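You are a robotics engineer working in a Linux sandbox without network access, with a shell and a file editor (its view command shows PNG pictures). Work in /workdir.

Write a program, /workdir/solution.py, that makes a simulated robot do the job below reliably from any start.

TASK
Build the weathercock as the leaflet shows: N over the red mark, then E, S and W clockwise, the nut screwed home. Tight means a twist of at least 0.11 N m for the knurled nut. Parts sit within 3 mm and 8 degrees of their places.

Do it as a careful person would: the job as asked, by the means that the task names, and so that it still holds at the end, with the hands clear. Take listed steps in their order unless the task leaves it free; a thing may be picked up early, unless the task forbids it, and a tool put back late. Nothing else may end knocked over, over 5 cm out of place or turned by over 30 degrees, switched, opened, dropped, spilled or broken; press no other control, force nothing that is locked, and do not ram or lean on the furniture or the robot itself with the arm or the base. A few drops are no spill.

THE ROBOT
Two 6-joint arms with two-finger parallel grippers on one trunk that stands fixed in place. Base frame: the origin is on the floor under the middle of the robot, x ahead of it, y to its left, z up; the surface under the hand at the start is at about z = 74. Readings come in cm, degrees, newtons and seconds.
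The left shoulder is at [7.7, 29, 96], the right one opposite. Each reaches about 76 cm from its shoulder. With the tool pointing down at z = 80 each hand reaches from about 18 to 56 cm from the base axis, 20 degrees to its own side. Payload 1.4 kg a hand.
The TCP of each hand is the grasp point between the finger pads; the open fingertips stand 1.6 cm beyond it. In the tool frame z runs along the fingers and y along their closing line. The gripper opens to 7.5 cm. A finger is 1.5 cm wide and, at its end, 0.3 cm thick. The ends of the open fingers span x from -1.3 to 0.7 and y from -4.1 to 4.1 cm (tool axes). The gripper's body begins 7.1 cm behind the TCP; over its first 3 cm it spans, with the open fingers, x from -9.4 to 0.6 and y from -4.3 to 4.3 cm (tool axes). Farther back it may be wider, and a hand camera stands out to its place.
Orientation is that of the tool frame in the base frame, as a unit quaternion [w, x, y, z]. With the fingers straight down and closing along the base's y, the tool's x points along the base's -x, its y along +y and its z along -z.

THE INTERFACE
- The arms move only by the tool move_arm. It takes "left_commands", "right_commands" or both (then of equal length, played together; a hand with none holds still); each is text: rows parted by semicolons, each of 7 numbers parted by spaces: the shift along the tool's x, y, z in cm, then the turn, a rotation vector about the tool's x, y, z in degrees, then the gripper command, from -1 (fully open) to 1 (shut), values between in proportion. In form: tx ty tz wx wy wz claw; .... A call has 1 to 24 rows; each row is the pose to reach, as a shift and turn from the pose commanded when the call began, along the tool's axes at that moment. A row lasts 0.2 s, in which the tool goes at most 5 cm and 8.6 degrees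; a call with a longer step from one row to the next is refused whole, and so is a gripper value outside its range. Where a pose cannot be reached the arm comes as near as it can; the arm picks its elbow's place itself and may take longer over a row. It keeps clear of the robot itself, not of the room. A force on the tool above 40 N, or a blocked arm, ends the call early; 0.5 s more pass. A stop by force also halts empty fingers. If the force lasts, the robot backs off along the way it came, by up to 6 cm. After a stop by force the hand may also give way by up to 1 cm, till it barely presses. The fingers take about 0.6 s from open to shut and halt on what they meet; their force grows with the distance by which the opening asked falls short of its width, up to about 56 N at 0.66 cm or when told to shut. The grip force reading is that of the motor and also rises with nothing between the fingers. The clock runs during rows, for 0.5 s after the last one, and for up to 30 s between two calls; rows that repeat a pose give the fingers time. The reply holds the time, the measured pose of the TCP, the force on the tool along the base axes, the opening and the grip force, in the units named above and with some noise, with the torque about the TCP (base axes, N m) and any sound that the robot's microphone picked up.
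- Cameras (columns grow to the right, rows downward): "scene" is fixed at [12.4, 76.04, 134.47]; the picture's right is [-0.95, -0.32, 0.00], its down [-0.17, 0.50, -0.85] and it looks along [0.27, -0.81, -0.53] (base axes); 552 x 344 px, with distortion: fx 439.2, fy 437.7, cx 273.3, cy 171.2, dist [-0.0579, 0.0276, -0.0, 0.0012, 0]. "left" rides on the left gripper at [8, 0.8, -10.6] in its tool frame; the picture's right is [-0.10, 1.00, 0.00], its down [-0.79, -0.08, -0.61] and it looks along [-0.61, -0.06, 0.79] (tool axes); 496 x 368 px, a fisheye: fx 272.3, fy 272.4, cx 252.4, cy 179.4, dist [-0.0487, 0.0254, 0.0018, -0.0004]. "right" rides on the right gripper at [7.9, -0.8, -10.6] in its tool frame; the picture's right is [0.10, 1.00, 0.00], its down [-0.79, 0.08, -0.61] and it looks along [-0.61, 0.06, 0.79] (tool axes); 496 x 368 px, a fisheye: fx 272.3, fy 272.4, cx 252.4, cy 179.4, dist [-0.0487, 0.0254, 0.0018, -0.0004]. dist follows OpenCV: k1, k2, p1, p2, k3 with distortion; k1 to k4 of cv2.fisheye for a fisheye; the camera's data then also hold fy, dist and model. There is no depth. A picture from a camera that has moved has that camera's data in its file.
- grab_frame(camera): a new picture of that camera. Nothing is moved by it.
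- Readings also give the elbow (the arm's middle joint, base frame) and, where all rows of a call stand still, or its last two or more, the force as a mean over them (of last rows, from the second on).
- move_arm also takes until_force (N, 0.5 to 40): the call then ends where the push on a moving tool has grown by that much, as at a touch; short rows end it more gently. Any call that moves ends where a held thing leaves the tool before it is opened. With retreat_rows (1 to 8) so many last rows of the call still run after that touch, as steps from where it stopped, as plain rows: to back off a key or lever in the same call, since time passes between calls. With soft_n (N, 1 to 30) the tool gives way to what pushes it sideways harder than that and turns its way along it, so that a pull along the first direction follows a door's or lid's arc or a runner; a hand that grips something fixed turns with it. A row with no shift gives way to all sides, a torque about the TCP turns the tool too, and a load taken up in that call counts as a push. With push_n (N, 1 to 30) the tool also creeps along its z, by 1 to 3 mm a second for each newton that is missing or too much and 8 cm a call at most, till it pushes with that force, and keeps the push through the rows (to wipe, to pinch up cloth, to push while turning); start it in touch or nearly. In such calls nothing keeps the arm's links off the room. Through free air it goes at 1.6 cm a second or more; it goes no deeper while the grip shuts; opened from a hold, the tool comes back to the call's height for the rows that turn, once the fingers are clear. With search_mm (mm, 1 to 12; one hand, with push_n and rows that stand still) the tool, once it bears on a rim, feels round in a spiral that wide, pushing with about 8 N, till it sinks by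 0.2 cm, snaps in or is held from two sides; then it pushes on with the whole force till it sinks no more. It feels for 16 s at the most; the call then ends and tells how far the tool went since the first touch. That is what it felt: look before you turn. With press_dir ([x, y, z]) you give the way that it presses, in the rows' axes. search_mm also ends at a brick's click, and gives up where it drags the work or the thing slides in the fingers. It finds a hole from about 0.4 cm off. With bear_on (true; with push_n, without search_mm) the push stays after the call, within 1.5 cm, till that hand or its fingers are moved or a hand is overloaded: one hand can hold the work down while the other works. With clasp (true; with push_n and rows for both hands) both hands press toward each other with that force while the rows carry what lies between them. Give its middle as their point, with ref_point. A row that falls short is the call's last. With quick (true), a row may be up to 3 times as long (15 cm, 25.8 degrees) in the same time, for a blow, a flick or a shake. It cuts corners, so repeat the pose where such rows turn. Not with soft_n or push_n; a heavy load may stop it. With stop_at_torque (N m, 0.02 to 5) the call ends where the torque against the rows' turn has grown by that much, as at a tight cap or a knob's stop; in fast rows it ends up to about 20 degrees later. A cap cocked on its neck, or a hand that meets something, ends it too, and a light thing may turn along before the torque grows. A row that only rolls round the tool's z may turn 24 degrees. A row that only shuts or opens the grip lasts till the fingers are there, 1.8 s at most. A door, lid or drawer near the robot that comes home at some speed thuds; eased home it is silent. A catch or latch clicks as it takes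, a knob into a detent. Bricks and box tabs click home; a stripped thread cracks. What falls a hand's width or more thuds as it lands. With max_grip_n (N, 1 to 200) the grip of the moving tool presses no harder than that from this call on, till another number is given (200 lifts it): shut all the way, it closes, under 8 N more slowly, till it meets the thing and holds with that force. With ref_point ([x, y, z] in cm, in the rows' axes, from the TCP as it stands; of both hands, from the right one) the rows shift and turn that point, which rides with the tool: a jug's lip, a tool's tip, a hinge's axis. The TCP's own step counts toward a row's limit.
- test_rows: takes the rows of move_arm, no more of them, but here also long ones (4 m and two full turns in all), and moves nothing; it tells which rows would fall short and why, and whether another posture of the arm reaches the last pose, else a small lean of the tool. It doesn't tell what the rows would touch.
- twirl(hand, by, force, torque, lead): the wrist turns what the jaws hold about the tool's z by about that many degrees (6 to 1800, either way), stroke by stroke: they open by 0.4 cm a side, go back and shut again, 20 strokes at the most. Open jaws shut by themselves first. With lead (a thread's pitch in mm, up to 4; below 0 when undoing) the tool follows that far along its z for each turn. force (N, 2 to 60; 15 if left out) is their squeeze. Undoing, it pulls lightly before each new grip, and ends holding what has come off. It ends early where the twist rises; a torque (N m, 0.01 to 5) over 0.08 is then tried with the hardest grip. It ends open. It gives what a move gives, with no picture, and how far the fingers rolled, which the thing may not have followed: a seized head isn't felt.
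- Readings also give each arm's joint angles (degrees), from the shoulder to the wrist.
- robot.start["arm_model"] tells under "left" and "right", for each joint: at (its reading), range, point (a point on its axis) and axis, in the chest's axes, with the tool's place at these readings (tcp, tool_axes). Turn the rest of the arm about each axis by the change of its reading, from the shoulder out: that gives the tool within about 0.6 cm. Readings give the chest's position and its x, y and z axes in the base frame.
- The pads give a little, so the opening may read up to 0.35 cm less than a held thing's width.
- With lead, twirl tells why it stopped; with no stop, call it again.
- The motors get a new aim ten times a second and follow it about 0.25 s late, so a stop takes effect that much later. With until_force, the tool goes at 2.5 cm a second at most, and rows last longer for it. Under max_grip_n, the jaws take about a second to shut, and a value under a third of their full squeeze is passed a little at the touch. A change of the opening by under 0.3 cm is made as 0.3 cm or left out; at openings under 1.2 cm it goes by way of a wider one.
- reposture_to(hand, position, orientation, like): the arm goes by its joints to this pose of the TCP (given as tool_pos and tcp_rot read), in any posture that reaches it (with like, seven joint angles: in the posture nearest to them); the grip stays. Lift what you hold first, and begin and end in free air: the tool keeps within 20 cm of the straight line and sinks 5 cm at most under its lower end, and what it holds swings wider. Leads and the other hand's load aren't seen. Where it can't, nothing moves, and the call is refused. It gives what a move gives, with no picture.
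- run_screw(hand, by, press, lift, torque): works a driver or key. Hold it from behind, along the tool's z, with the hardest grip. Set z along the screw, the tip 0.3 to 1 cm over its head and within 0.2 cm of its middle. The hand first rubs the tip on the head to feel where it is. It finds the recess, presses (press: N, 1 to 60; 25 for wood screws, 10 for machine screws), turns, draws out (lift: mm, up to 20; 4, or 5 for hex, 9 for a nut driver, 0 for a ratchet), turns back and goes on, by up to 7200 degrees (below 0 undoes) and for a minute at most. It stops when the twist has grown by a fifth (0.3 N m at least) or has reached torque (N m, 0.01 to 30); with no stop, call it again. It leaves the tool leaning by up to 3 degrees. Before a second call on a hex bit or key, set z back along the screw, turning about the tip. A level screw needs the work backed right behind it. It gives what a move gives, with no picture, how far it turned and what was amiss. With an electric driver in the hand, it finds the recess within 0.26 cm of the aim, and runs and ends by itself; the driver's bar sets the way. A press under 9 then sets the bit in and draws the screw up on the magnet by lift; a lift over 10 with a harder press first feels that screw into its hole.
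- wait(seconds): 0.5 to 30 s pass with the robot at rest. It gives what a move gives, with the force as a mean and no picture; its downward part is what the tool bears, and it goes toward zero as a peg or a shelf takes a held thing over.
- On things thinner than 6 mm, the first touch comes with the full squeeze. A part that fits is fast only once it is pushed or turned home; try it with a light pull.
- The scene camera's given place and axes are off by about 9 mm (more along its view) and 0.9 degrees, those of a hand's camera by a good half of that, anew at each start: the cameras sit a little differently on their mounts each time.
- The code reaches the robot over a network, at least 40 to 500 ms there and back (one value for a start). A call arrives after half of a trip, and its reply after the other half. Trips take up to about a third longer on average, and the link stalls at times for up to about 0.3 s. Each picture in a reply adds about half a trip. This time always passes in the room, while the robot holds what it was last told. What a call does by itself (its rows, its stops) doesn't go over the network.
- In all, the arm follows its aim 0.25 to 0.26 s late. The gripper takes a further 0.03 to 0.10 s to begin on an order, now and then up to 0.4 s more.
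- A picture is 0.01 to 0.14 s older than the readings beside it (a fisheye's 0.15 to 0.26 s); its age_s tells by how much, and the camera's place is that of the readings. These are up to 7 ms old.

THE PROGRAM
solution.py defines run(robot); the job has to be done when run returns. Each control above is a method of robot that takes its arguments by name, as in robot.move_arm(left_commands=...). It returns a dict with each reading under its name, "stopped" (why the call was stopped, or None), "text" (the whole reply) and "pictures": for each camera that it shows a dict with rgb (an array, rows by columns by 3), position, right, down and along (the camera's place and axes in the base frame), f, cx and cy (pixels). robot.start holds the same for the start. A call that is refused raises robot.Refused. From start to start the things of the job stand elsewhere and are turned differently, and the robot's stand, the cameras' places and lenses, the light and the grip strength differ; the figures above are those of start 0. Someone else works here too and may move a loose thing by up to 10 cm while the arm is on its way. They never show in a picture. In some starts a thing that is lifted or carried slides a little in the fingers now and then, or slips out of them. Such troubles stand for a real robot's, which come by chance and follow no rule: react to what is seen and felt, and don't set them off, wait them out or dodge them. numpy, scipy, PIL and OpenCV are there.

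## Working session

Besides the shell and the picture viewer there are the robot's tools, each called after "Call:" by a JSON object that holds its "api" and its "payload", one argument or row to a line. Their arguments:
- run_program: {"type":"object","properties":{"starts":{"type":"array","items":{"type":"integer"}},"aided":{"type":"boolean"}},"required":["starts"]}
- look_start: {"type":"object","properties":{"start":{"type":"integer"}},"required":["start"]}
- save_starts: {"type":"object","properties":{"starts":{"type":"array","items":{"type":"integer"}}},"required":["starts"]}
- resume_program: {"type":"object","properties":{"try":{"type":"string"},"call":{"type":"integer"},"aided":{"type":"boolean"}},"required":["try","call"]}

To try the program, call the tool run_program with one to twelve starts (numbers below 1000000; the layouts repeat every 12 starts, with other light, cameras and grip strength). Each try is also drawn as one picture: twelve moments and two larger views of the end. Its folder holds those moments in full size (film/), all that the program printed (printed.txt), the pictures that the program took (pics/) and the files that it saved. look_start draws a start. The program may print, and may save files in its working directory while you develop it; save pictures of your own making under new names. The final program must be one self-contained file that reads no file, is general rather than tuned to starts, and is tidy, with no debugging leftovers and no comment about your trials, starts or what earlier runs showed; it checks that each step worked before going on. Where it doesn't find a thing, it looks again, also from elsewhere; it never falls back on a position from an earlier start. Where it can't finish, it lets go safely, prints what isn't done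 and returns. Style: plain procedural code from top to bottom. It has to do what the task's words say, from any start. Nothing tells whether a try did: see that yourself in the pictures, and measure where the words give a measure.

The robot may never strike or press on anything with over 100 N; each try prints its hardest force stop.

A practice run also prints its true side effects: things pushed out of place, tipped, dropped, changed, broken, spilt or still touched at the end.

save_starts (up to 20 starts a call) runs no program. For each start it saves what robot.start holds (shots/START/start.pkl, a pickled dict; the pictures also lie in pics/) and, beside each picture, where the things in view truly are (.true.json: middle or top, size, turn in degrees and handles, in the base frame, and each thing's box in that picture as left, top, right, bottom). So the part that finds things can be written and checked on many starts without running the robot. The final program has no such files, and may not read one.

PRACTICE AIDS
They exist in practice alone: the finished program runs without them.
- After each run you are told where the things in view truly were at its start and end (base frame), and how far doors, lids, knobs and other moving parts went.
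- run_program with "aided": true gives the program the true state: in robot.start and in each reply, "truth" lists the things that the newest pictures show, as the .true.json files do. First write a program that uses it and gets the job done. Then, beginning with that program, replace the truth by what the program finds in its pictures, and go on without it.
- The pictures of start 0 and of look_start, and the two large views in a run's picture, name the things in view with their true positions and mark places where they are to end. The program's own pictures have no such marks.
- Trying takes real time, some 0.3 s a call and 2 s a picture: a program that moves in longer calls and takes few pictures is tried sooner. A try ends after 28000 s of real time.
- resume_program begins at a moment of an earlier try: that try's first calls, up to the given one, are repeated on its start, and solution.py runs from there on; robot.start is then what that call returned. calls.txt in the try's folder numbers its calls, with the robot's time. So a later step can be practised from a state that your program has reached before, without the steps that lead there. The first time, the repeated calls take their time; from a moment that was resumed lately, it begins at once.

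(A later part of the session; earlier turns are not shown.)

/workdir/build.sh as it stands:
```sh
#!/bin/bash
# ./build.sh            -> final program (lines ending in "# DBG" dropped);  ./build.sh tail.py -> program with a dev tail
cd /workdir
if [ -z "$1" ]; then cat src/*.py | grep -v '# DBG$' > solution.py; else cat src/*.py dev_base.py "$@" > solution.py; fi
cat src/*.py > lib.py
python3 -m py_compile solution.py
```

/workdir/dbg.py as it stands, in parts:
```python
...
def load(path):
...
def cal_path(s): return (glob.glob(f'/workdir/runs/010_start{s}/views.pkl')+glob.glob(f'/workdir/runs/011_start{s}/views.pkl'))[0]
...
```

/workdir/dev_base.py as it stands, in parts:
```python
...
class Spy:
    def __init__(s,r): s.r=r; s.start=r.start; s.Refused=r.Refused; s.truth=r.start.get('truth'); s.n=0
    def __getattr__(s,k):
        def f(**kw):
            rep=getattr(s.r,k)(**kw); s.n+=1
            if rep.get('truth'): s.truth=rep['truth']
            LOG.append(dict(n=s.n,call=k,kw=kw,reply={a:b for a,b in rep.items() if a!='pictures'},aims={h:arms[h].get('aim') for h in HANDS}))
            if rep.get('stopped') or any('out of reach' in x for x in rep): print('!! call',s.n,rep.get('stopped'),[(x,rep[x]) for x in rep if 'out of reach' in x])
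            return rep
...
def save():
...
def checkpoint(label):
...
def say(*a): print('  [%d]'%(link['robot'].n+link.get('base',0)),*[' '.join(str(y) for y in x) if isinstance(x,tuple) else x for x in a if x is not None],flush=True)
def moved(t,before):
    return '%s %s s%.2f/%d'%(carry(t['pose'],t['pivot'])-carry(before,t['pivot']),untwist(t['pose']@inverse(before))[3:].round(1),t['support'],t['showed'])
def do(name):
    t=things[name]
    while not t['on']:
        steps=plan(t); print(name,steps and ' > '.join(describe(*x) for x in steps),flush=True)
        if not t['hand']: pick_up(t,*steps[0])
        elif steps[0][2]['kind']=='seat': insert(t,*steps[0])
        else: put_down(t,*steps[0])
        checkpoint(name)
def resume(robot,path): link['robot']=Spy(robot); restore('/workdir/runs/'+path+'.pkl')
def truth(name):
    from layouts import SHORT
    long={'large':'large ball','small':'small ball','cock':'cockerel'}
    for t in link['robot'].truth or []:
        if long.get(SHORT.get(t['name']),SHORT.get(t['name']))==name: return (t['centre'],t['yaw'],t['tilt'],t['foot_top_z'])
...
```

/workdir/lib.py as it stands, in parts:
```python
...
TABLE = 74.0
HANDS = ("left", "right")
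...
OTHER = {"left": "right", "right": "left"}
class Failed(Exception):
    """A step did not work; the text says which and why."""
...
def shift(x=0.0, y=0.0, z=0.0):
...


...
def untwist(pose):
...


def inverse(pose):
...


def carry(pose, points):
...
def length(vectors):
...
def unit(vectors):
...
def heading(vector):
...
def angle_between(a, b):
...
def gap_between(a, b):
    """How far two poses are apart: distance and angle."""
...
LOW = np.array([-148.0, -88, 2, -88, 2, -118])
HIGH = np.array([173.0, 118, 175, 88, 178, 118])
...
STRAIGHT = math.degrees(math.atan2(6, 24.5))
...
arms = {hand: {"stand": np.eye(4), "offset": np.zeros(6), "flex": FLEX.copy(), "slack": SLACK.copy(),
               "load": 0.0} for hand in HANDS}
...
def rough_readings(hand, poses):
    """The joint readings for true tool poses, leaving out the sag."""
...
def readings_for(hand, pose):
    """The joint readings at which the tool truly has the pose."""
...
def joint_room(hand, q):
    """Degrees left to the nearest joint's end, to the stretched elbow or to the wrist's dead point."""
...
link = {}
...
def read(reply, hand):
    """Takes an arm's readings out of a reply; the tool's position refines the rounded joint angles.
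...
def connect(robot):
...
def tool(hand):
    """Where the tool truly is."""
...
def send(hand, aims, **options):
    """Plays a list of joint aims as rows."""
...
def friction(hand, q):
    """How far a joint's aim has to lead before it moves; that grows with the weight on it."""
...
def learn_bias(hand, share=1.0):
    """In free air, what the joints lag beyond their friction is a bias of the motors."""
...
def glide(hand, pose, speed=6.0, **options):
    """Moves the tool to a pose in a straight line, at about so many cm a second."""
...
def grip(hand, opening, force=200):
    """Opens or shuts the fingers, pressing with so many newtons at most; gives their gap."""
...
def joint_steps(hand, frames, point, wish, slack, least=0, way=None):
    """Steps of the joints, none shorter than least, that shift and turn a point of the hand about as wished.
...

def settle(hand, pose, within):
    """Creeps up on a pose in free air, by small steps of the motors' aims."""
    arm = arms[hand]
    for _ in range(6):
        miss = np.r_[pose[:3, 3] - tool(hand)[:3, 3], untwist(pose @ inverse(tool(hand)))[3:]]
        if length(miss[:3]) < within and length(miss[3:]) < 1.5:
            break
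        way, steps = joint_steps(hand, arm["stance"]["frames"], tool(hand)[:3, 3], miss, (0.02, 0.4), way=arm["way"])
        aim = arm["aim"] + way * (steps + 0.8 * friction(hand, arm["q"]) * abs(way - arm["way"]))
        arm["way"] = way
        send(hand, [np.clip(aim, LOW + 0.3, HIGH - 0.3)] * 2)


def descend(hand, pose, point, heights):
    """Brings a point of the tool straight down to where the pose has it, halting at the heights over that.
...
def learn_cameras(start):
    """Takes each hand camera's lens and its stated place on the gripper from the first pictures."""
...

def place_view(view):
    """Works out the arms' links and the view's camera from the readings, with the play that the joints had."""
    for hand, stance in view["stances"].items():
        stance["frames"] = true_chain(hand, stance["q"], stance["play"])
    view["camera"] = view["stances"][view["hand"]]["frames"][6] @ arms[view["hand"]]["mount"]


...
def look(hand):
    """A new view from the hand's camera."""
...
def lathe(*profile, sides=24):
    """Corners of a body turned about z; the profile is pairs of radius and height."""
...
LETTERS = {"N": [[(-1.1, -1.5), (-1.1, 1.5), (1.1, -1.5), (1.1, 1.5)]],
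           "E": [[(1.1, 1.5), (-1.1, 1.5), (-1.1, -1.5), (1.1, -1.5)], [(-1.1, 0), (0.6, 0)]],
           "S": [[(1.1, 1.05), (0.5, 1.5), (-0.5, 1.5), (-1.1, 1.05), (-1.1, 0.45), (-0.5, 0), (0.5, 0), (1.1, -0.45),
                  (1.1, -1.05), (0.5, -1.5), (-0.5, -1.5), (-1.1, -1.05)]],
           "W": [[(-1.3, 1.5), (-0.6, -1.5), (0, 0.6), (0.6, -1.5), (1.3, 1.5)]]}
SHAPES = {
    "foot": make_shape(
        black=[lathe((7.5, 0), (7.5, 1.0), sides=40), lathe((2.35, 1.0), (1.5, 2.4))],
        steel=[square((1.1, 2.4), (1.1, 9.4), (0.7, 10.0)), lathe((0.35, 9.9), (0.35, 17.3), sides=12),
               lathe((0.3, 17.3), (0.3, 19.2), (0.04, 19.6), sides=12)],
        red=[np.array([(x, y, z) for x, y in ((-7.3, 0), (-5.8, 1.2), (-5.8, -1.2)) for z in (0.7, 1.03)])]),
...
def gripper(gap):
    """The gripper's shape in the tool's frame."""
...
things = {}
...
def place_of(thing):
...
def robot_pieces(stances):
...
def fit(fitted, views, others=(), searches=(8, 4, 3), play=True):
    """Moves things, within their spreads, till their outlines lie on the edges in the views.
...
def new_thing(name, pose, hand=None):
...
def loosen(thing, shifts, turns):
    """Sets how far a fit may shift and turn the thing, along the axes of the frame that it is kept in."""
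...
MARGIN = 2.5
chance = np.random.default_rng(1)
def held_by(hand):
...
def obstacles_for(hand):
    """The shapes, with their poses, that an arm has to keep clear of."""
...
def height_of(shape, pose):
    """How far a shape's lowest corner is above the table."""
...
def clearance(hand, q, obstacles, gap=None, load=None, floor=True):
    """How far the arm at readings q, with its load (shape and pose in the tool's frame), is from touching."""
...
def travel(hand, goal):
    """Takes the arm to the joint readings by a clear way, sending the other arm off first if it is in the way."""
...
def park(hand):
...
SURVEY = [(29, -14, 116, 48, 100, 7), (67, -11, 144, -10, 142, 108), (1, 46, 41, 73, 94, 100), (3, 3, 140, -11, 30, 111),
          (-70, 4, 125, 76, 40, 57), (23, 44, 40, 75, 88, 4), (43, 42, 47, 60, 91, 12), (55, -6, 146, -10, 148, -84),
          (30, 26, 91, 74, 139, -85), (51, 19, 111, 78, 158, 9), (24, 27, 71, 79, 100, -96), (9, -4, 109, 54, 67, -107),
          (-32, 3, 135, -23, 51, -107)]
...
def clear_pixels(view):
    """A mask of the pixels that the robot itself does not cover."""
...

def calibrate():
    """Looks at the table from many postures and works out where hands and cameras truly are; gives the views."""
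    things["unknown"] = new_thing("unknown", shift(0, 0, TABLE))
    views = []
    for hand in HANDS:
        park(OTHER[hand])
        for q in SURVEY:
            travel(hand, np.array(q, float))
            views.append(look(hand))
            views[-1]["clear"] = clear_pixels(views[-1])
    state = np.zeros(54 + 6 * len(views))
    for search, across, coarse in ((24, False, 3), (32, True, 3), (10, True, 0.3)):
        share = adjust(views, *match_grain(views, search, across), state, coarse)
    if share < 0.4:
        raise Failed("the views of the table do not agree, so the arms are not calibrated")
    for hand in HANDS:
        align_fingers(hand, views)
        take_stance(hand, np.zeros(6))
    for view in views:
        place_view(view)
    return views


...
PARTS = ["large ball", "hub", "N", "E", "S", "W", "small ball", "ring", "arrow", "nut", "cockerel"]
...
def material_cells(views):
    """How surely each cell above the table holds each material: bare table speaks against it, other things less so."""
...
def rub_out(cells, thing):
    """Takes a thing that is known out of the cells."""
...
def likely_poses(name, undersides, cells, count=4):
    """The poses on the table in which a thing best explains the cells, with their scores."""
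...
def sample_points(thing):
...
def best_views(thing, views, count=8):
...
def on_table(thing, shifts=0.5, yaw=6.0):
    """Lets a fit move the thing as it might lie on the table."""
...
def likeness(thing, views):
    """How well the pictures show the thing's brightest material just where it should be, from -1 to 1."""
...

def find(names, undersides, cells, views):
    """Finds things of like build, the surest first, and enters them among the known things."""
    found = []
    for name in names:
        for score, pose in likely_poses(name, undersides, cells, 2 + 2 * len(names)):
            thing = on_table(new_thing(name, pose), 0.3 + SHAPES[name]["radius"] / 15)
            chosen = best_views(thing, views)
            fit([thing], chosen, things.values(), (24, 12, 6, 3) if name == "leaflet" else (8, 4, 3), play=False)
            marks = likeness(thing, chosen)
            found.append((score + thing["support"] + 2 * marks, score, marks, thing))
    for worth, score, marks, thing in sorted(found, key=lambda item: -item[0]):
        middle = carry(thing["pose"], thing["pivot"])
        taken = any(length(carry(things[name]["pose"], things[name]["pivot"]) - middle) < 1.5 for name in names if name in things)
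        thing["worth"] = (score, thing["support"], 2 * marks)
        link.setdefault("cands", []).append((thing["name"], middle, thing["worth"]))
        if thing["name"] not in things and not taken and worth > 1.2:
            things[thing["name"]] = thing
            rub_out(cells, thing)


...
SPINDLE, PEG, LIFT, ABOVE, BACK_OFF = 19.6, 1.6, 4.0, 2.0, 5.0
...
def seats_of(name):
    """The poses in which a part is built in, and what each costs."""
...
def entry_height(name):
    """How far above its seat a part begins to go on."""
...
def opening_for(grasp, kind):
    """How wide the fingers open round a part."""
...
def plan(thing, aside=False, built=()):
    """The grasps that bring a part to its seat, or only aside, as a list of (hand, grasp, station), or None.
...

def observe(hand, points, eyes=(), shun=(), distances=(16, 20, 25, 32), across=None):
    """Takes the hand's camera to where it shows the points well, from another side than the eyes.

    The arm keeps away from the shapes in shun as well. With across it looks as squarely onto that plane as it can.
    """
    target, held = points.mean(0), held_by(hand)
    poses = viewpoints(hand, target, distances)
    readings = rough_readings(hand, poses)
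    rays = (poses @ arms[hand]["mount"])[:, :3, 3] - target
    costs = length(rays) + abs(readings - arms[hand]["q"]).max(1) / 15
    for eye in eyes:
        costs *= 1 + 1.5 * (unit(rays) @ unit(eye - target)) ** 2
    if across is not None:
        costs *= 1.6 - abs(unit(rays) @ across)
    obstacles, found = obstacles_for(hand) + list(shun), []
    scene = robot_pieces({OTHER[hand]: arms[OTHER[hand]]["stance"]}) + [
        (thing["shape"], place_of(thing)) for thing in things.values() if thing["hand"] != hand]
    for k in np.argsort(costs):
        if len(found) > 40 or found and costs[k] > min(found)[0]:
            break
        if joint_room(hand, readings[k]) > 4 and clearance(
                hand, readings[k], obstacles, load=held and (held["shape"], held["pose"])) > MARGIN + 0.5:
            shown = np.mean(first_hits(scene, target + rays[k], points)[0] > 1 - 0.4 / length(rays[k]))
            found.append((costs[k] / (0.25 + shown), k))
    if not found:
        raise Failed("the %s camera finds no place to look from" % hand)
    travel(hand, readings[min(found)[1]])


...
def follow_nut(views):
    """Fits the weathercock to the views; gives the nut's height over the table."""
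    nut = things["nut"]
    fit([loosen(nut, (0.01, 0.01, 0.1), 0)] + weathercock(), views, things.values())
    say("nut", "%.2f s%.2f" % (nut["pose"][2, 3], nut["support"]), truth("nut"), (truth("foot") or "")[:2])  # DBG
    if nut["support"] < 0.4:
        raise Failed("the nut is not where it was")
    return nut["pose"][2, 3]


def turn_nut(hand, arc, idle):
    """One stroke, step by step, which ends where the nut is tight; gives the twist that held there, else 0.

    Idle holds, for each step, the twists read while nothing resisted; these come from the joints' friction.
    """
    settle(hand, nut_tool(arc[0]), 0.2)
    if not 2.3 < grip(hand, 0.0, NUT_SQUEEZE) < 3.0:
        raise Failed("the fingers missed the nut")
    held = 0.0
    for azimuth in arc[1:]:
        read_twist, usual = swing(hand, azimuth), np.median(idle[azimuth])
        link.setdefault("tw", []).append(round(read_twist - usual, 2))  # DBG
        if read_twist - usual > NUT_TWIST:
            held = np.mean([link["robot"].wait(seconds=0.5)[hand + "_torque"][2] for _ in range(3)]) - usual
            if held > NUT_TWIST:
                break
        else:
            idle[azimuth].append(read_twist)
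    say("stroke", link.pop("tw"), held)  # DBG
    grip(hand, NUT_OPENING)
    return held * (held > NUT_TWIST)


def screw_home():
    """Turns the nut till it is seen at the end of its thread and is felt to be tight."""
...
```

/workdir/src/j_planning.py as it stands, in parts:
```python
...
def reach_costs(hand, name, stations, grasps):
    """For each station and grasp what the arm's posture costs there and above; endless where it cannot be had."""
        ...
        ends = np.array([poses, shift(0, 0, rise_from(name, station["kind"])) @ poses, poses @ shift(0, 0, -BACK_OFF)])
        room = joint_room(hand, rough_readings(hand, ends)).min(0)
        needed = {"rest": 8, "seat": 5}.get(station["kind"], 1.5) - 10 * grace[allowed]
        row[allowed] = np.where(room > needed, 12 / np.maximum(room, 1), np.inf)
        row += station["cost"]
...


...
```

Call:
{"api": "resume_program", "payload": {
  "try": "023_start0",
  "call": 605,
  "aided": true
}}

```text
start 0: the program ran to its end; ended at 1760 s after 132 calls; force stops 0; side effects: none; picture: runs/027_start0/film.png
truly, at the start (base frame, cm): large copper ball middle [54.5, 34.2, 76.3], turned -177.0 degrees; compass hub middle [29.0, -3.4, 75.5], turned -35.0 degrees; north arm middle [60.9, 13.8, 74.6], turned 27.0 degrees; east arm middle [44.9, 14.4, 74.6], turned -1.0 degrees; south arm middle [34.9, 16.6, 74.6], turned -29.0 degrees; west arm middle [43.0, -3.2, 74.6], turned -67.0 degrees; small copper ball middle [47.5, -29.6, 75.6], turned 73.0 degrees; bearing ring middle [55.6, -23.0, 74.4], turned -138.0 degrees; wind arrow middle [27.9, -21.9, 75.2], turned 45.0 degrees; copper cockerel middle [64.9, -26.6, 79.1], turned -64.0 degrees; knurled nut middle [59.1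, -15.2, 74.6], turned -43.0 degrees; weathercock foot middle [54.0, -4.0, 83.8], turned -90.0 degrees
truly, at the end (base frame, cm): large copper ball middle [54.1, -4.1, 78.7], turned -179.0 degrees; compass hub middle [54.0, -4.0, 82.5], turned -2.0 degrees; north arm middle [47.2, -3.7, 83.0], turned 178.0 degrees; east arm middle [54.3, 2.7, 83.0], turned 88.0 degrees; south arm middle [60.8, -4.3, 83.0], turned -2.0 degrees; west arm middle [53.7, -11.0, 83.1], turned -92.0 degrees; small copper ball middle [54.0, -4.0, 85.6], turned 140.0 degrees; bearing ring middle [54.0, -4.0, 87.6], turned -80.0 degrees; wind arrow middle [54.0, -4.0, 89.2], turned -69.0 degrees; copper cockerel middle [53.8, -3.5, 96.9], turned -70.0 degrees; knurled nut middle [54.0, -4.0, 91.2], turned -82.0 degrees; weathercock foot middle [54.0, -4.0, 83.8], turned -90.0 degrees; leaflet middle [81.8, -5.8, 87.3], turned -87.0 degrees
loat64(-0.03), np.float64(0.12), np.float64(0.14), np.float64(0.13)] 0.0
  [667] nut 16.45 s0.86 [54.0, -4.0, 91.2] -79.0 0 [90.6, 91.8] [54.0, -4.0, 83.8] -90.0
  [673] stroke [np.float64(0.0), np.float64(0.36)] 0.24666666666666667
  [677] nut 16.44 s0.82 [54.0, -4.0, 91.2] -82.0 0 [90.6, 91.8] [54.0, -4.0, 83.8] -90.0
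The nut is home; it held a twist of 0.25 N m.
CHECKPOINT screwed 679
cockerel r skew13 t33 az-47 p5.2 c0.2 r12 > r rest(base 39,-21) t33 az-36 p5.2 c0.2 r46 > l rest(base 39,-21) t61 az-36 p5.2 c0.0 r36 > l seat t60 az-69 p5.2 c0.0 r29
  [682] seen 5.0 [0.05 0.02 0.03] [ 0.1  0.1 -0.7] s0.61/213 like 0.89
  [684] seen 2.0 [0.05 0.01 0.04] [0.2 0.2 0.1] s0.59/428 like 0.88
  [688] off [-0.06  0.04  0.01  0.02  0.29 -0.11] gap 0.96 1.0 [0.17 0.01 0.3 ]
  [690] in hand 0.96 [-0.12  0.08  0.29] [ 0.9  2.9 -0.3] s0.60/176
CHECKPOINT cockerel 690
cockerel r rest(base 39,-21) t35 az-35 p5.2 c0.2 r43 > l rest(base 39,-21) t61 az-36 p5.2 c0.0 r36 > l seat t60 az-69 p5.2 c0.0 r29
  [693] in hand 0.96 [-0.03 -0.05  0.07] [-0.1  0.   1.4] s0.66/179
  [695] lower [0.09 0.09 0.03] 0.1 [-0.2, -0.2, 0.3]
  [698] lies [ 0.04  0.15 -0.  ] [-0.   0.   0.7] s0.55/211 like 0.93
CHECKPOINT cockerel 698
cockerel l start t61 az-35 p5.2 c0.0 r36 > l seat t60 az-69 p5.2 c0.0 r29
  [704] seen 5.0 [-0.06 -0.06 -0.  ] [ 0.1 -0.   1.9] s0.60/210 like 0.87
  [706] seen 2.0 [ 0.09 -0.12 -0.02] [ 0.2  0.  -0.1] s0.61/412 like 0.94
  [714] off [-0.05 -0.02  0.1  -0.28  2.33  0.8 ] gap 0.96 1.0 [-0.05 -0.    0.11]
  [716] in hand 0.96 [-0.06 -0.06  0.16] [-1.2  2.1 -0.3] s0.66/159
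CHECKPOINT cockerel 716
cockerel l seat t60 az-70 p5.2 c0.0 r28
  [722] in hand 0.96 [ 0.01 -0.02 -0.06] [-0.1 -1.4  0.1] s0.59/307 [-0.03 -0.03 -0.1 ] [ 0. -0. -0.] s0.71/918 [-0.02 -0.03 -0.  ] [0. 0. 0.] s0.77/437 [ 0.   -0.02 -0.01] [ 0. -0.  0.] s0.63/250
  [725] over [-0.01 -0.19  1.34]
  [728] in hand 0.96 [ 0.01 -0.   -0.01] [0.3 0.4 0.2] s0.61/288 [-0.01  0.03  0.05] [-0.   0.   0.1] s0.73/971 [-0.01 -0.02 -0.01] [0.  0.  0.1] s0.74/470 [ 0.01 -0.02 -0.01] [0.  0.  0.5] s0.65/238
  [728] entered [ 0.06 -0.12 -0.41]
  [729] lower [ 0.13 -0.12  1.16] 1.1 [-0.5, 2.2, 7.4]
  [731] in hand 0.96 [ 0.01  0.01 -0.07] [-0.2  0.  -0.1] s0.61/282 [ 0.04 -0.03 -0.1 ] [0. 0. 0.] s0.73/958 [-0.01 -0.01 -0.  ] [0. 0. 0.] s0.74/460 [ 0.01 -0.02 -0.01] [-0.   0.   0.1] s0.67/238
  [731] down [ 0.06 -0.11  1.42]
  [735] seated [-0.    0.02 -0.09] [ 0.4  0.  -0.9] s0.65/376 like 0.94
CHECKPOINT cockerel 737
```

```bash
cd /workdir; cut -c1-260 runs/027_start0/printed.txt | head -14
```

```text
  [609] nut 16.56 s0.86 [54.0, -4.0, 91.3] 179.0 0 [90.7, 91.9] [54.0, -4.0, 83.8] -90.0
  [628] nut 16.54 s0.89 [54.0, -4.0, 91.3] 179.0 0 [90.7, 91.9] [54.0, -4.0, 83.8] -90.0
  [643] stroke [np.float64(0.05), np.float64(-0.03), np.float64(0.03), np.float64(0.08), np.float64(0.05), np.float64(0.0), np.float64(0.06), np.float64(0.05), np.float64(0.04), np.float64(0.04), np.float64(0.05), np.float64(0.01), np.float64(0.0)] 0.0
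  [648] nut 16.48 s0.86 [54.0, -4.0, 91.2] 49.0 0 [90.6, 91.8] [54.0, -4.0, 83.8] -90.0
  [662] stroke [np.float64(0.05), np.float64(0.02), np.float64(0.02), np.float64(0.03), np.float64(0.0), np.float64(0.02), np.float64(-0.01), np.float64(0.01), np.float64(0.03), np.float64(-0.03), np.float64(0.12), np.float64(0.14), np.float64(0.13)] 0.0
  [667] nut 16.45 s0.86 [54.0, -4.0, 91.2] -79.0 0 [90.6, 91.8] [54.0, -4.0, 83.8] -90.0
  [673] stroke [np.float64(0.0), np.float64(0.36)] 0.24666666666666667
  [677] nut 16.44 s0.82 [54.0, -4.0, 91.2] -82.0 0 [90.6, 91.8] [54.0, -4.0, 83.8] -90.0
The nut is home; it held a twist of 0.25 N m.
CHECKPOINT screwed 679
cockerel r skew13 t33 az-47 p5.2 c0.2 r12 > r rest(base 39,-21) t33 az-36 p5.2 c0.2 r46 > l rest(base 39,-21) t61 az-36 p5.2 c0.0 r36 > l seat t60 az-69 p5.2 c0.0 r29
  [682] seen 5.0 [0.05 0.02 0.03] [ 0.1  0.1 -0.7] s0.61/213 like 0.89
  [684] seen 2.0 [0.05 0.01 0.04] [0.2 0.2 0.1] s0.59/428 like 0.88
  [688] off [-0.06  0.04  0.01  0.02  0.29 -0.11] gap 0.96 1.0 [0.17 0.01 0.3 ]
```

```bash
cd /workdir
python3 - <<'E'
def sub(p,a,b):
    s=open(p).read(); assert a in s,(p,a); open(p,'w').write(s.replace(a,b))
sub('src/b_motion.py','''def settle(hand, pose, within):
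    """Creeps up on a pose in free air, by small steps of the motors' aims."""
    arm = arms[hand]
    for _ in range(6):
        miss = np.r_[pose[:3, 3] - tool(hand)[:3, 3], untwist(pose @ inverse(tool(hand)))[3:]]
        if length(miss[:3]) < within and length(miss[3:]) < 1.5:
            break
        way, steps = joint_steps(hand, arm["stance"]["frames"], tool(hand)[:3, 3], miss, (0.02, 0.4), way=arm["way"])
        aim = arm["aim"] + way * (steps + 0.8 * friction(hand, arm["q"]) * abs(way - arm["way"]))
        arm["way"] = way
        send(hand, [np.clip(aim, LOW + 0.3, HIGH - 0.3)] * 2)
''','''def miss_of(pose, goal):
    """The shift and the turn, in base axes, that take a pose to the goal."""
    return np.r_[goal[:3, 3] - pose[:3, 3], untwist(goal @ inverse(pose))[3:]]


def nudge(hand, point, move):
    """Shifts and turns a point of the hand a little, by one step of the motors' aims."""
    arm = arms[hand]
    way, steps = joint_steps(hand, arm["stance"]["frames"], point, move, (0.02, 0.4), way=arm["way"])
    aim = arm["aim"] + way * (steps + 0.8 * friction(hand, arm["q"]) * abs(way - arm["way"]))
    arm["way"] = way
    send(hand, [np.clip(aim, LOW + 0.3, HIGH - 0.3)] * 2)


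def settle(hand, pose, within):
    """Creeps up on a pose in free air."""
    for _ in range(6):
        miss = miss_of(tool(hand), pose)
        if length(miss[:3]) < within and length(miss[3:]) < 1.5:
            break
        nudge(hand, tool(hand)[:3, 3], miss)
''')
sub('src/h_calibration.py','''def calibrate():
    """Looks at the table from many postures and works out where hands and cameras truly are; gives the views."""
    things["unknown"] = new_thing("unknown", shift(0, 0, TABLE))
    views = []
    for hand in HANDS:
        park(OTHER[hand])
        for q in SURVEY:
            travel(hand, np.array(q, float))
            views.append(look(hand))
            views[-1]["clear"] = clear_pixels(views[-1])
    state''','''def look_round(scatter=0.0):
    """Views of the whole table from many postures, high above anything on it; scatter varies the postures."""
    things["unknown"] = new_thing("unknown", shift(0, 0, TABLE))
    views = []
    try:
        for hand in HANDS:
            park(OTHER[hand])
            for usual in SURVEY:
                q = usual + scatter * chance.uniform(-1, 1, 6)
                safe = joint_room(hand, q) > 5 and clearance(hand, q, obstacles_for(hand)) > MARGIN
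                travel(hand, q if safe else np.array(usual, float))
                views.append(look(hand))
                views[-1]["clear"] = clear_pixels(views[-1])
    finally:
        del things["unknown"]
    return views


def calibrate(views):
    """Works out from views of the table where the hands and their cameras truly are."""
    state''')
sub('src/h_calibration.py','''        place_view(view)
    return views
''','''        place_view(view)
''')
s=open('src/i_finding.py').read()
s=s[:s.index('def find(names')]+'''def is_lost(thing):
    return place_of(thing)[2, 3] < 0


def lose(name):
    """Notes that a thing's place is not known."""
    things[name] = new_thing(name, shift(0, 0, -1000))


def worth(thing, views):
    """How well a thing that was just fitted to the views suits them."""
    return thing["support"] + 2 * likeness(thing, views)


def find(names, undersides, cells, views):
    """Finds those of some things of like build that are lost, the surest first."""
    names, found = [name for name in names if is_lost(things[name])], []
    for name in names:
        for score, pose in likely_poses(name, undersides, cells, 2 + 2 * len(names) + len(undersides) // 2):
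            thing = on_table(new_thing(name, pose), 0.3 + SHAPES[name]["radius"] / 15)
            chosen = best_views(thing, views)
            fit([thing], chosen, things.values(), (24, 12, 6, 3) if name == "leaflet" else (8, 4, 3), play=False)
            found.append((score + worth(thing, chosen), thing))
    for score, thing in sorted(found, key=lambda item: -item[0]):
        middles = [carry(other["pose"], other["pivot"]) for other in [thing] + [things[name] for name in names]]
        if is_lost(things[thing["name"]]) and length(np.array(middles[1:]) - middles[0]).min() > 1.5 and score > 1.2:
            things[thing["name"]] = thing
            rub_out(cells, thing)
            say("found", thing["name"], middles[0], "%.2f" % score, truth_all(thing["name"]))  # DBG


def survey(views):
    """Makes sure of the things that are known, and looks for the others."""
    cells = material_cells(views)
    for name, thing in list(things.items()):
        if not is_lost(thing) and not thing["on"]:
            chosen = best_views(thing, views)
            fit([on_table(thing, 0.2, 3)], chosen, things.values(), play=False)
            say("known", name, "%.2f" % worth(thing, chosen))  # DBG
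            if worth(thing, chosen) < 1.2:
                lose(name)
    for thing in things.values():
        rub_out(cells, thing)
    for name in ("foot", "leaflet", "rack", "hub", "arrow", "cockerel", "large ball", "small ball"):
        find([name], ["base"], cells, views)
    find(LETTERS, ["back", "front", "base"], cells, views)
    for name in ("nut", "ring"):
        find([name], ["base"], cells, views)


'''
open('src/i_finding.py','w').write(s)
sub('src/k_looking.py',', distances=(16, 20, 25, 32), across=None):',', distances=(16, 20, 25, 32)):')
sub('src/k_looking.py',' With across it looks as squarely onto that plane as it can.','')
sub('src/k_looking.py','''    if across is not None:
        costs *= 1.6 - abs(unit(rays) @ across)
''','')
E
cat > src/l_handling.py <<'E'
# ---------------------------------------------------------------- picking up and putting down

def tool_for(thing, pose):
    """The tool's pose that gives a held thing that pose."""
    return pose @ inverse(thing["pose"])


def gap_suits(hand, grasp):
    return max(0.25, grasp["width"] - 0.5) < arms[hand]["gap"] < grasp["width"] + 0.3


def pick_up(thing, hand, grasp, station):
    """Looks at the thing closely on the way in, takes it, lifts it and looks how it sits in the fingers."""
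    arm, name = arms[hand], thing["name"]
    relative = inverse(thing["pose"]) @ station["pose"] @ grasp["pose"]
    arm["opening"] = opening_for(grasp, station["kind"])
    views = []
    for back in (BACK_OFF, 2.0):
        pose = thing["pose"] @ relative @ shift(0, 0, -back)
        if views:
            glide(hand, pose)
        else:
            travel(hand, readings_for(hand, pose))
        learn_bias(hand, 0.5)
        views.append(look(hand))
        before = thing["pose"]
        fit([on_table(thing, 0.2, 3)], views, things.values())
        say("seen", back, moved(thing, before), "like %.2f" % likeness(thing, views[-1:]), truth(name))  # DBG
        if worth(thing, views[-1:]) < 0.9:
            lose(name)
            raise Failed("the %s is not where it was" % name)
        if max(np.divide(gap_between(thing["pose"], before), (1.0, 10))) > 1:
            return
    pose = thing["pose"] @ relative
    glide(hand, pose, 3.0)
    settle(hand, pose, 0.12)
    off = untwist(inverse(pose) @ tool(hand))  # DBG
    grip(hand, 0.0)
    say("off", off, "gap", arm["gap"], grasp["width"], untwist(inverse(pose) @ tool(hand))[:3])  # DBG
    if not gap_suits(hand, grasp):
        grip(hand, opening_for(grasp, station["kind"]))
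        raise Failed("the fingers did not get the %s as planned" % name)
    held = inverse(tool(hand)) @ pose @ inverse(grasp["pose"])
    thing.update(hand=hand, grasp=grasp, pose=shift(0, -carry(held, grasp["point"])[1], 0) @ held)
    glide(hand, shift(0, 0, LIFT) @ tool(hand))
    learn_bias(hand)
    refit_held(thing, [look(hand)], 0.4 if station["kind"] == "skew" else 0.15)


def in_hand(thing, slide):
    """Lets a fit move a held thing as it might slide between the pads."""
    thing["pivot"] = np.array(thing["grasp"]["point"], float)
    return loosen(thing, (slide, 0.04, slide), (1.5, 15 * slide, 1.5))


def refit_held(thing, views, slide=0.15, more=()):
    befores = [other["pose"] for other in [thing, *more]]  # DBG
    fit([in_hand(thing, slide), *more], views, things.values(), (12, 6, 3), play=len(views) > 1)
    say("in hand", arms[thing["hand"]]["gap"], *[moved(*pair) for pair in zip([thing, *more], befores)], "like %.2f" % likeness(thing, views), truth(thing["name"]))  # DBG
    if not gap_suits(thing["hand"], thing["grasp"]) or thing["support"] < 0.3:
        raise Failed("the %s has slipped" % thing["name"])


def lower(thing, goal, speed=4.0):
    """Lowers a held thing to a pose in short steps and presses lightly; it stops where the thing hangs."""
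    above, aim, press = place_of(thing)[2, 3] - goal[2, 3], np.inf, 0.1
    while 0.12 < above < aim + 0.9 and press < 1:
        aim = max(above - 1.5, 0) - press
        glide(thing["hand"], tool_for(thing, shift(0, 0, aim) @ goal), speed)
        press += 0.35 * (above < 1.5)
        above = place_of(thing)[2, 3] - goal[2, 3]
    say("lower", place_of(thing)[:3, 3] - goal[:3, 3], "%.1f" % gap_between(place_of(thing), goal)[1], arms[thing["hand"]]["reply"][thing["hand"] + "_contact_force"])  # DBG


def let_go(thing, kind):
    hand = thing["hand"]
    thing.update(pose=place_of(thing), hand=None, pivot=thing["shape"]["middle"])
    grip(hand, opening_for(thing["grasp"], kind))
    arms[hand]["bias"] = np.zeros(6)
    glide(hand, tool(hand) @ shift(0, 0, -BACK_OFF), 4.0)


def put_down(thing, hand, grasp, station):
    rest = station["pose"]
    travel(hand, readings_for(hand, tool_for(thing, shift(0, 0, LIFT) @ rest)))
    refit_held(thing, [look(hand)])
    spare = max(0.0, 0.1 - height_of(gripper(arms[hand]["gap"]), tool_for(thing, rest)))
    glide(hand, tool_for(thing, shift(0, 0, 1.0) @ rest))
    learn_bias(hand, 0.6)
    lower(thing, shift(0, 0, spare) @ rest, 2.0)
    let_go(thing, "rest")
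    thing["pose"] = rest
    views = [look(hand)]
    fit([on_table(thing, 0.3, 4)], views, things.values(), (12, 6, 3), play=False)
    say("lies", moved(thing, rest), "like %.2f" % likeness(thing, views), truth(thing["name"]))  # DBG
    if worth(thing, views) < 0.9:
        lose(thing["name"])
        raise Failed("the %s does not lie as it was put" % thing["name"])


# ---------------------------------------------------------------- building in

def weathercock(slide=0.12):
    """Lets a fit move what is built so far: the foot on the table, and the hub and the arrow round the spindle."""
    parts = [loosen(things["foot"], slide, (0, 0, 0.7))]
    for name, swing in (("hub", 1.5), ("arrow", 4.0)):
        if things[name]["on"]:
            things[name]["pivot"] = np.zeros(3)
            parts.append(loosen(things[name], 0.02, (0, 0, swing)))
    return parts


def both_views():
    return [look(hand) for hand in HANDS]


def seat_of(thing, height=0.0):
    """The pose of a part at a height over the seat that it is being brought to."""
    return shift(0, 0, height) @ place_of(things[thing["base"]]) @ thing["seat"]


def nose_of(thing):
    """The point of a part that goes on first."""
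    return np.array([0, 0, -PEG * (thing["name"] in LETTERS)])


def off_seat(thing):
    return carry(place_of(thing), nose_of(thing)) - carry(seat_of(thing), nose_of(thing))


def sight(thing):
    """Takes the held part's and the weathercock's places from both cameras."""
    refit_held(thing, both_views(), more=weathercock())
    if things["foot"]["support"] < 0.4:
        raise Failed("the foot is not where it was")


def ease_in(thing, height):
    """Nudges a part that hangs toward its seat's axis; tells whether it got down to the height."""
    for _ in range(3):
        if off_seat(thing)[2] < height:
            break
        move = np.r_[-1.2 * off_seat(thing)[:2], -0.2, miss_of(place_of(thing), seat_of(thing))[3:] * (0.5, 0.5, 1)]
        nudge(thing["hand"], carry(place_of(thing), nose_of(thing)), move)
        say("eased", off_seat(thing) - (0, 0, height))  # DBG
    return off_seat(thing)[2] < height


def enter(thing):
    """Sets a part onto the spindle's tip or into its socket's mouth, aiming off by what earlier goes missed."""
    hand, rise, lean = thing["hand"], entry_height(thing["name"]), np.zeros(3)
    for _ in range(10):
        for heights in ((ABOVE, 1.3, 0.6), [-1.0]):
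            descend(hand, shift(*-lean) @ tool_for(thing, seat_of(thing, rise)), carry(thing["pose"], nose_of(thing)), heights)
            say("over", off_seat(thing) - (0, 0, rise))  # DBG
        sight(thing)
        say("entered", off_seat(thing) - (0, 0, rise))  # DBG
        lean[:2] += 0.4 * off_seat(thing)[:2]
        if ease_in(thing, rise - 0.65):
            return
        glide(hand, shift(0, 0, 1.0) @ tool(hand))
    raise Failed("the %s does not go on" % thing["name"])


def slide_home(thing):
    for _ in range(6):
        lower(thing, seat_of(thing))
        sight(thing)
        say("down", off_seat(thing))  # DBG
        if off_seat(thing)[2] < 0.28:
            return
        if not ease_in(thing, off_seat(thing)[2] - 0.25):
            glide(thing["hand"], tool_for(thing, seat_of(thing, off_seat(thing)[2] + 0.3)))
    raise Failed("the %s does not go down" % thing["name"])


def insert(thing, hand, grasp, station):
    """Builds a held part in, with the other hand's camera watching from the side."""
    name, rise = thing["name"], entry_height(thing["name"])
    thing["base"] = "hub" if name in LETTERS else "foot"
    thing["seat"] = inverse(place_of(things[thing["base"]])) @ station["pose"]
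    travel(hand, readings_for(hand, tool_for(thing, seat_of(thing, rise + ABOVE))))
    mouth = lathe(*[(0.7, z - 0.8 * (name not in LETTERS)) for z in (0.1, 0.8, 1.5)], sides=8)
    shun = [(shape, shift(0, 0, -share * (rise + ABOVE)) @ pose)
            for shape, pose in robot_pieces({hand: arms[hand]["stance"]}) for share in (0, 0.5, 1)]
    observe(OTHER[hand], carry(seat_of(thing, rise), nose_of(thing) + mouth),
            [carry(tool(hand), arms[hand]["mount"][:3, 3])], shun)
    sight(thing)
    enter(thing)
    slide_home(thing)
    let_go(thing, "seat")
    thing.update(pose=thing["seat"], on=thing["base"])
    views, parts = both_views(), [part for part in weathercock() if part is not thing]
    fit([loosen(thing, (0.04, 0.04, 0.3), (1, 1, 3))] + parts, views, things.values())
    say("seated", moved(thing, thing["seat"]), "like %.2f" % likeness(thing, views), truth(name))  # DBG
    if worth(thing, views) < 0.9 or thing["pose"][2, 3] - thing["seat"][2, 3] > 0.3:
        lose(name)
        raise Failed("the %s does not sit in its place" % name)
    park(OTHER[hand])


E
cat > src/n_main.py <<'E'
# ---------------------------------------------------------------- the job

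def withdraw(hand):
    """Takes the hand straight up and back from where it has worked, as far as that is clear."""
    thing, obstacles = held_by(hand), obstacles_for(hand)
    if thing and "seat" in thing and length(off_seat(thing)[:2]) < 1.0:
        moves = [(0, max(0.0, entry_height(thing["name"]) + ABOVE - off_seat(thing)[2]))]
    else:
        moves = [(0, 4)] if thing else [(4, 0), (0, 4), (0, 4)]
    for back, up in moves:
        q = rough_readings(hand, shift(0, 0, up) @ tool(hand) @ shift(0, 0, -back))
        room = clearance(hand, arms[hand]["q"], obstacles)
        if joint_room(hand, q) > 3 and clearance(hand, q, obstacles) > min(1.0, room - 0.3):
            glide(hand, shift(0, 0, up) @ tool(hand) @ shift(0, 0, -back), 4.0)


def search():
    """Looks over the table for whatever is lost or has moved, from new places each time."""
    for scatter in (6, 12, 18):
        survey(look_round(scatter))
        if not any(is_lost(things[name]) for name in ["foot"] + PARTS):
            return
    raise Failed("not found: " + ", ".join(name for name in ["foot"] + PARTS if is_lost(things[name])))


def recover():
    """After a failed step: puts down what is still held, takes the hands away and finds out where everything is."""
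    for hand in HANDS:
        thing = held_by(hand)
        if thing and not gap_suits(hand, thing["grasp"]):
            lose(thing["name"])
        withdraw(hand)
        if held_by(hand):
            move_aside(thing)
    for hand in HANDS:
        park(hand)
    search()


def move_aside(thing):
    """Takes a part to a free spot on the table; tells whether there was a way to."""
    for _ in range(4):
        steps = plan(thing, aside=True)
        say("aside", thing["name"], steps and " > ".join(describe(*step) for step in steps))  # DBG
        if steps is None:
            return False
        if thing["hand"]:
            put_down(thing, *steps[0])
            return True
        pick_up(thing, *steps[0])
    return False


def loose_near(thing, reach):
    """The other loose parts within reach of a thing, the nearest first."""
    points = sample_points(thing)[:, :2]
    apart = {name: length(sample_points(things[name])[:, None, :2] - points).min() for name in PARTS
             if not things[name]["on"] and name != thing["name"]}
    return [things[name] for name in sorted(apart, key=apart.get) if apart[name] < reach]


def clear_site(name):
    """Before a part is built in, moves away later parts near the foot that could not be got at afterwards."""
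    for thing in loose_near(things["foot"], 12):
        if PARTS.index(thing["name"]) > PARTS.index(name) and not thing.get("reachable"):
            thing["reachable"] = bool(plan(thing, built=PARTS[:PARTS.index(thing["name"])])) or move_aside(thing)


def build_in(name):
    """Brings a part to its seat, by way of the table wherever it needs another grasp."""
    for _ in range(14):
        thing = things[name]
        if thing["on"]:
            return
        steps = plan(thing)
        say(name, steps and " > ".join(describe(*step) for step in steps))  # DBG
        if steps is None:
            if thing["hand"] or not any(move_aside(other) for other in loose_near(thing, 15)):
                break
        elif not thing["hand"]:
            pick_up(thing, *steps[0])
        elif steps[0][2]["kind"] == "seat":
            insert(thing, *steps[0])
        else:
            put_down(thing, *steps[0])
        checkpoint(name)  # DBG
    raise Failed("no way to bring the %s to its place" % name)


def to_do():
    """The steps of the leaflet that are still open."""
    steps = [name for name in PARTS if not things[name]["on"]]
    if not things["nut"].get("tight"):
        steps.insert(len(steps) - ("cockerel" in steps), "screwing")
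    return steps


def build():
    troubled = False
    for _ in range(12):
        try:
            if troubled:
                recover()
            while to_do():
                step = to_do()[0]
                if step == "screwing":
                    screw_home()
                    checkpoint(step)  # DBG
                    continue
                if step != PARTS[0]:
                    clear_site(step)
                build_in(step)
            return
        except Failed as trouble:
            print("Trouble: %s." % trouble)
            checkpoint("trouble")  # DBG
            if link.get("halt"): return  # DBG
            troubled = True


def run(robot):
    connect(robot)
    learn_cameras(robot.start)
    for name in ["foot", "leaflet", "rack"] + PARTS:
        lose(name)
    try:
        views = look_round()
        calibrate(views)
        survey(views)
        if any(is_lost(thing) for thing in things.values()):
            search()
        checkpoint("surveyed")  # DBG
        build()
        for hand in HANDS:
            park(hand)
    except Failed as trouble:
        print("Trouble: %s." % trouble)
    print("Not done: %s." % ", ".join(to_do()) if to_do() else "The weathercock is built.")
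E
python3 - <<'E'
s=open('dev_base.py').read()
s=s.replace("if rep.get('truth'): s.truth=rep['truth']","if rep.get('truth'): s.truth=rep['truth']; s.all.update({t['name']:t for t in s.truth})")
s=s.replace("s.truth=r.start.get('truth'); s.n=0","s.truth=r.start.get('truth'); s.n=0; s.all={}")
s=s[:s.index('def truth(name)')]+'''
LONG_NAMES={'large ball':'large copper ball','hub':'compass hub','N':'north arm','E':'east arm','S':'south arm','W':'west arm','small ball':'small copper ball','ring':'bearing ring','arrow':'wind arrow','cockerel':'copper cockerel','nut':'knurled nut','foot':'weathercock foot'}
def _short(t): return t and 'T%s y%.0f t%.0f'%(t['centre'],t['yaw'],t['tilt'])
def truth(name): return _short(next((t for t in link['robot'].truth or [] if t['name']==LONG_NAMES.get(name,name)),None))
def truth_all(name): return _short(link['robot'].all.get(LONG_NAMES.get(name,name)))
main=run
'''
s=s.replace("def do(name):","def do_old(name):")
open('dev_base.py','w').write(s)
s=open('src/m_nut.py').read()
s=s.replace('(truth("foot") or "")[:2]','truth("foot")').replace('append(round(read_twist - usual, 2))','append(round(100 * (read_twist - usual)))')
open('src/m_nut.py','w').write(s)
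E
cat > d_full.py <<'E'
def run(robot):
    link['halt']=True
    try: main(Spy(robot))
    finally: save(); print('cpu %.0f'%time.process_time(),'.'*1500)
E
./build.sh d_full.py
cat > t5.py <<'E'
from dbg import *
import lib,sys,time
def describe(h,g,st):
    T=st['pose']@g['pose']; z=T[:3,2]; q=rough_readings(h,T); up=rough_readings(h,shift(0,0,4)@T); bk=rough_readings(h,T@shift(0,0,-5))
    return '%s %s%s t%.0f az%.0f%s p%.1f c%.1f r%.0f e%.0f'%(h[0],st['kind'],('(%s %.0f,%.0f)'%(st['group'][0],*st['pose'][:2,3])) if st['kind']=='rest' else '%.0f'%st['cost'] if st['cost'] else '',angle_between(z,(0,0,-1)),heading(z),'^' if T[2,0]>.1 else '',g['point'][0] or g['point'][2],g['cost'],joint_room(h,q),min(q[2],up[2],bk[2])-STRAIGHT)
if __name__=='__main__':
  order=eval(sys.argv[2]) if len(sys.argv)>2 else PARTS
  for s in eval(sys.argv[1]):
    V=load(cal_path(s)); things.clear(); things.update({n:new_thing(n,T) for n,T in pickle.load(open(f'v/found{s}.pkl','rb')).items()})
    print('layout',s)
    for n in order:
        t0=time.time(); p=plan(things[n])
        print('  %-5s %2.0fs'%(n[:5],time.time()-t0),' > '.join(describe(*x) for x in p) if p else 'NONE',flush=True)
        things[n]['pose']=p[-1][2]['pose'] if p else seats_of(n)[0][0]
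E
(OMP_NUM_THREADS=1 python3 t5.py "range(0,6)" > a.txt 2>&1 &) ; OMP_NUM_THREADS=1 python3 t5.py "range(6,12)" > b.txt 2>&1; sleep 20; cat a.txt b.txt | awk '/layout|NONE/ || / e([0-9]|[12][0-9]|3[0-4])( |$)/ || /rest.*rest.*rest.*rest.*rest/' | cut -c1-330; cat a.txt b.txt | grep -o "start\|skew\|rest" | sort | uniq -c
```

```text
layout 0
  N     12s l start t20 az26 p0.0 c0.8 r16 e32 > l rest(back 35,7) t20 az-14 p0.0 c0.8 r51 e104 > r rest(back 35,7) t54 az80 p1.5 c8.0 r48 e113 > r seat t36 az88^ p1.5 c8.0 r12 e70
  S      4s l start t4 az-30 p2.2 c1.3 r51 e104 > l seat t90 az-84 p2.2 c1.3 r14 e33
layout 1
  S      3s l start t50 az-26 p1.5 c8.0 r15 e34 > l rest(back 36,19) t50 az44 p1.5 c8.0 r29 e112 > l rest(back 36,19) t16 az-50 p2.2 c3.5 r52 e106 > l seat t90 az-71 p2.2 c3.5 r23 e57
layout 2
  W      2s l start t53 az-34 p2.2 c3.5 r41 e120 > l rest(end 38,-6) t42 az36^ p2.2 c3.5 r16 e27 > r rest(end 38,-6) t26 az126^ p0.8 c3.0 r35 e70 > r seat t64 az90 p0.8 c3.0 r17 e61
  arrow  0s r start t52 az62 p1.2 c0.8 r26 e63 > r seat t52 az-25 p1.2 c0.8 r19 e32
layout 3
layout 4
  E      3s l start t52 az58 p4.0 c5.5 r12 e26 > l rest(back 28,-12) t52 az-86 p4.0 c5.5 r44 e117 > r rest(back 28,-12) t0 az-86 p2.2 c1.3 r50 e101 > r seat t90 az6 p2.2 c1.3 r16 e82
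  S      2s l start t34 az-128^ p1.5 c8.0 r32 e63 > l seat t56 az-88 p1.5 c8.0 r16 e29
  cocke  0s r skew17 t65 az-54 p5.2 c0.2 r7 e17 > r rest(base 39,13) t65 az18 p5.2 c0.2 r41 e94 > l rest(base 39,13) t57 az18 p5.2 c0.0 r31 e123 > l seat t56 az-68 p5.2 c0.0 r27 e48
layout 5
layout 6
  ring   2s NONE
layout 7
  W      4s l skew8 t44 az-95 p3.0 c4.0 r14 e24 > l rest(end 38,16) t50 az-90^ p3.0 c4.0 r29 e103 > r rest(end 38,16) t42 az-0 p3.0 c4.0 r23 e48 > r seat t48 az88^ p3.0 c4.0 r11 e56
  cocke  1s r skew17 t65 az73 p5.2 c0.0 r6 e11 > r rest(base 39,16) t65 az18 p5.2 c0.0 r40 e84 > l rest(base 39,16) t61 az18 p5.2 c0.0 r29 e131 > l seat t60 az-72 p5.2 c0.0 r29 e53
layout 8
  E      7s l start t30 az-8 p-0.8 c6.0 r14 e28 > l rest(back 26,-8) t30 az-93 p-0.8 c6.0 r48 e98 > r rest(back 26,-8) t0 az-176 p2.2 c1.3 r48 e96 > r seat t90 az2 p2.2 c1.3 r19 e73
  arrow  0s r start t36 az90 p1.2 c0.8 r17 e130 > r seat t36 az63 p1.2 c0.8 r20 e33
  cocke  0s r start t63 az53 p5.2 c0.0 r14 e30 > r rest(base 28,13) t63 az90 p5.2 c0.0 r44 e111 > l rest(base 28,13) t57 az-90 p5.2 c0.0 r24 e132 > l seat t56 az-72 p5.2 c0.0 r27 e48
layout 9
  E      2s l start t46 az55 p1.5 c8.0 r9 e19 > l rest(back 31,-10) t46 az-117 p1.5 c8.0 r37 e83 > r rest(back 31,-10) t0 az-32 p2.2 c1.3 r20 e108 > r seat t90 az5 p2.2 c1.3 r11 e26
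  cocke  0s l start t37 az-25 p5.2 c3.0 r14 e25 > l seat t36 az-69 p5.2 c3.0 r16 e13
layout 10
  E      1s l start t17 az-94^ p0.8 c0.8 r32 e97 > l seat t12 az-90^ p0.8 c0.8 r6 e26
  S      4s l start t30 az19 p-0.8 c6.0 r11 e23 > l rest(back 36,16) t30 az-93 p-0.8 c6.0 r50 e108 > l rest(back 36,16) t16 az4 p2.2 c3.5 r50 e101 > l seat t90 az-70 p2.2 c3.5 r21 e62
layout 11
  N      2s l start t22 az-39 p1.5 c8.0 r11 e20 > l rest(back 26,-3) t22 az-150 p1.5 c8.0 r39 e79 > r rest(back 26,-3) t12 az130 p3.0 c4.0 r38 e105 > r seat t90 az82 p3.0 c4.0 r13 e77
    100 rest
      7 skew
    116 start
```

```bash
cd /workdir; python3 - <<'E'
def sub(p,a,b):
    s=open(p).read(); assert a in s,(p,a); open(p,'w').write(s.replace(a,b))
sub('src/j_planning.py','''        room = joint_room(hand, rough_readings(hand, ends)).min(0)
''','''        readings = rough_readings(hand, ends)
        room, stretch = joint_room(hand, readings).min(0), np.maximum(0, STRAIGHT + 32 - readings[..., 2].min(0))
''')
sub('src/j_planning.py','np.where(room > needed, 12 / np.maximum(room, 1), np.inf)','np.where(room > needed, 12 / np.maximum(room, 1) + (stretch / 4) ** 2, np.inf)')
E
./build.sh d_full.py; (OMP_NUM_THREADS=1 python3 t5.py "(2,4,7,8)" > a.txt 2>&1 &) ; OMP_NUM_THREADS=1 python3 t5.py "(9,10,11)" > b.txt 2>&1; sleep 30; cat a.txt b.txt | awk '/layout|NONE/ || / e([0-9]|[12][0-9])( |$)/ || /rest.*rest.*rest.*rest.*rest/' | cut -c1-330
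```

```text
layout 2
layout 4
  E      4s l start t52 az58 p4.0 c5.5 r12 e26 > l rest(back 28,-12) t52 az-86 p4.0 c5.5 r44 e117 > r rest(back 28,-12) t0 az-86 p2.2 c1.3 r50 e101 > r seat t90 az6 p2.2 c1.3 r16 e82
  S      1s l start t34 az-128^ p1.5 c8.0 r32 e63 > l seat t56 az-88 p1.5 c8.0 r16 e29
  cocke  1s r skew17 t69 az-54 p5.2 c3.0 r13 e29 > r rest(base 39,13) t69 az36 p5.2 c3.0 r40 e105 > l rest(base 39,13) t57 az36 p5.2 c0.0 r22 e105 > l seat t56 az-68 p5.2 c0.0 r27 e48
layout 7
  cocke  1s r skew21 t57 az65 p5.2 c0.2 r14 e29 > r rest(base 39,-6) t57 az-18 p5.2 c0.2 r29 e108 > l rest(base 39,-6) t61 az-18 p5.2 c0.0 r49 e107 > l seat t60 az-72 p5.2 c0.0 r29 e53
layout 9
  E      6s l start t46 az55 p1.5 c8.0 r9 e19 > l rest(back 31,-10) t46 az-117 p1.5 c8.0 r37 e83 > r rest(back 31,-10) t4 az148 p2.2 c1.3 r17 e107 > r seat t90 az9 p2.2 c1.3 r16 e36
layout 10
layout 11
  N      2s l start t22 az-39 p1.5 c8.0 r11 e20 > l rest(back 26,-3) t22 az-150 p1.5 c8.0 r39 e79 > r rest(back 26,-3) t12 az130 p3.0 c4.0 r38 e105 > r seat t90 az82 p3.0 c4.0 r13 e77
```

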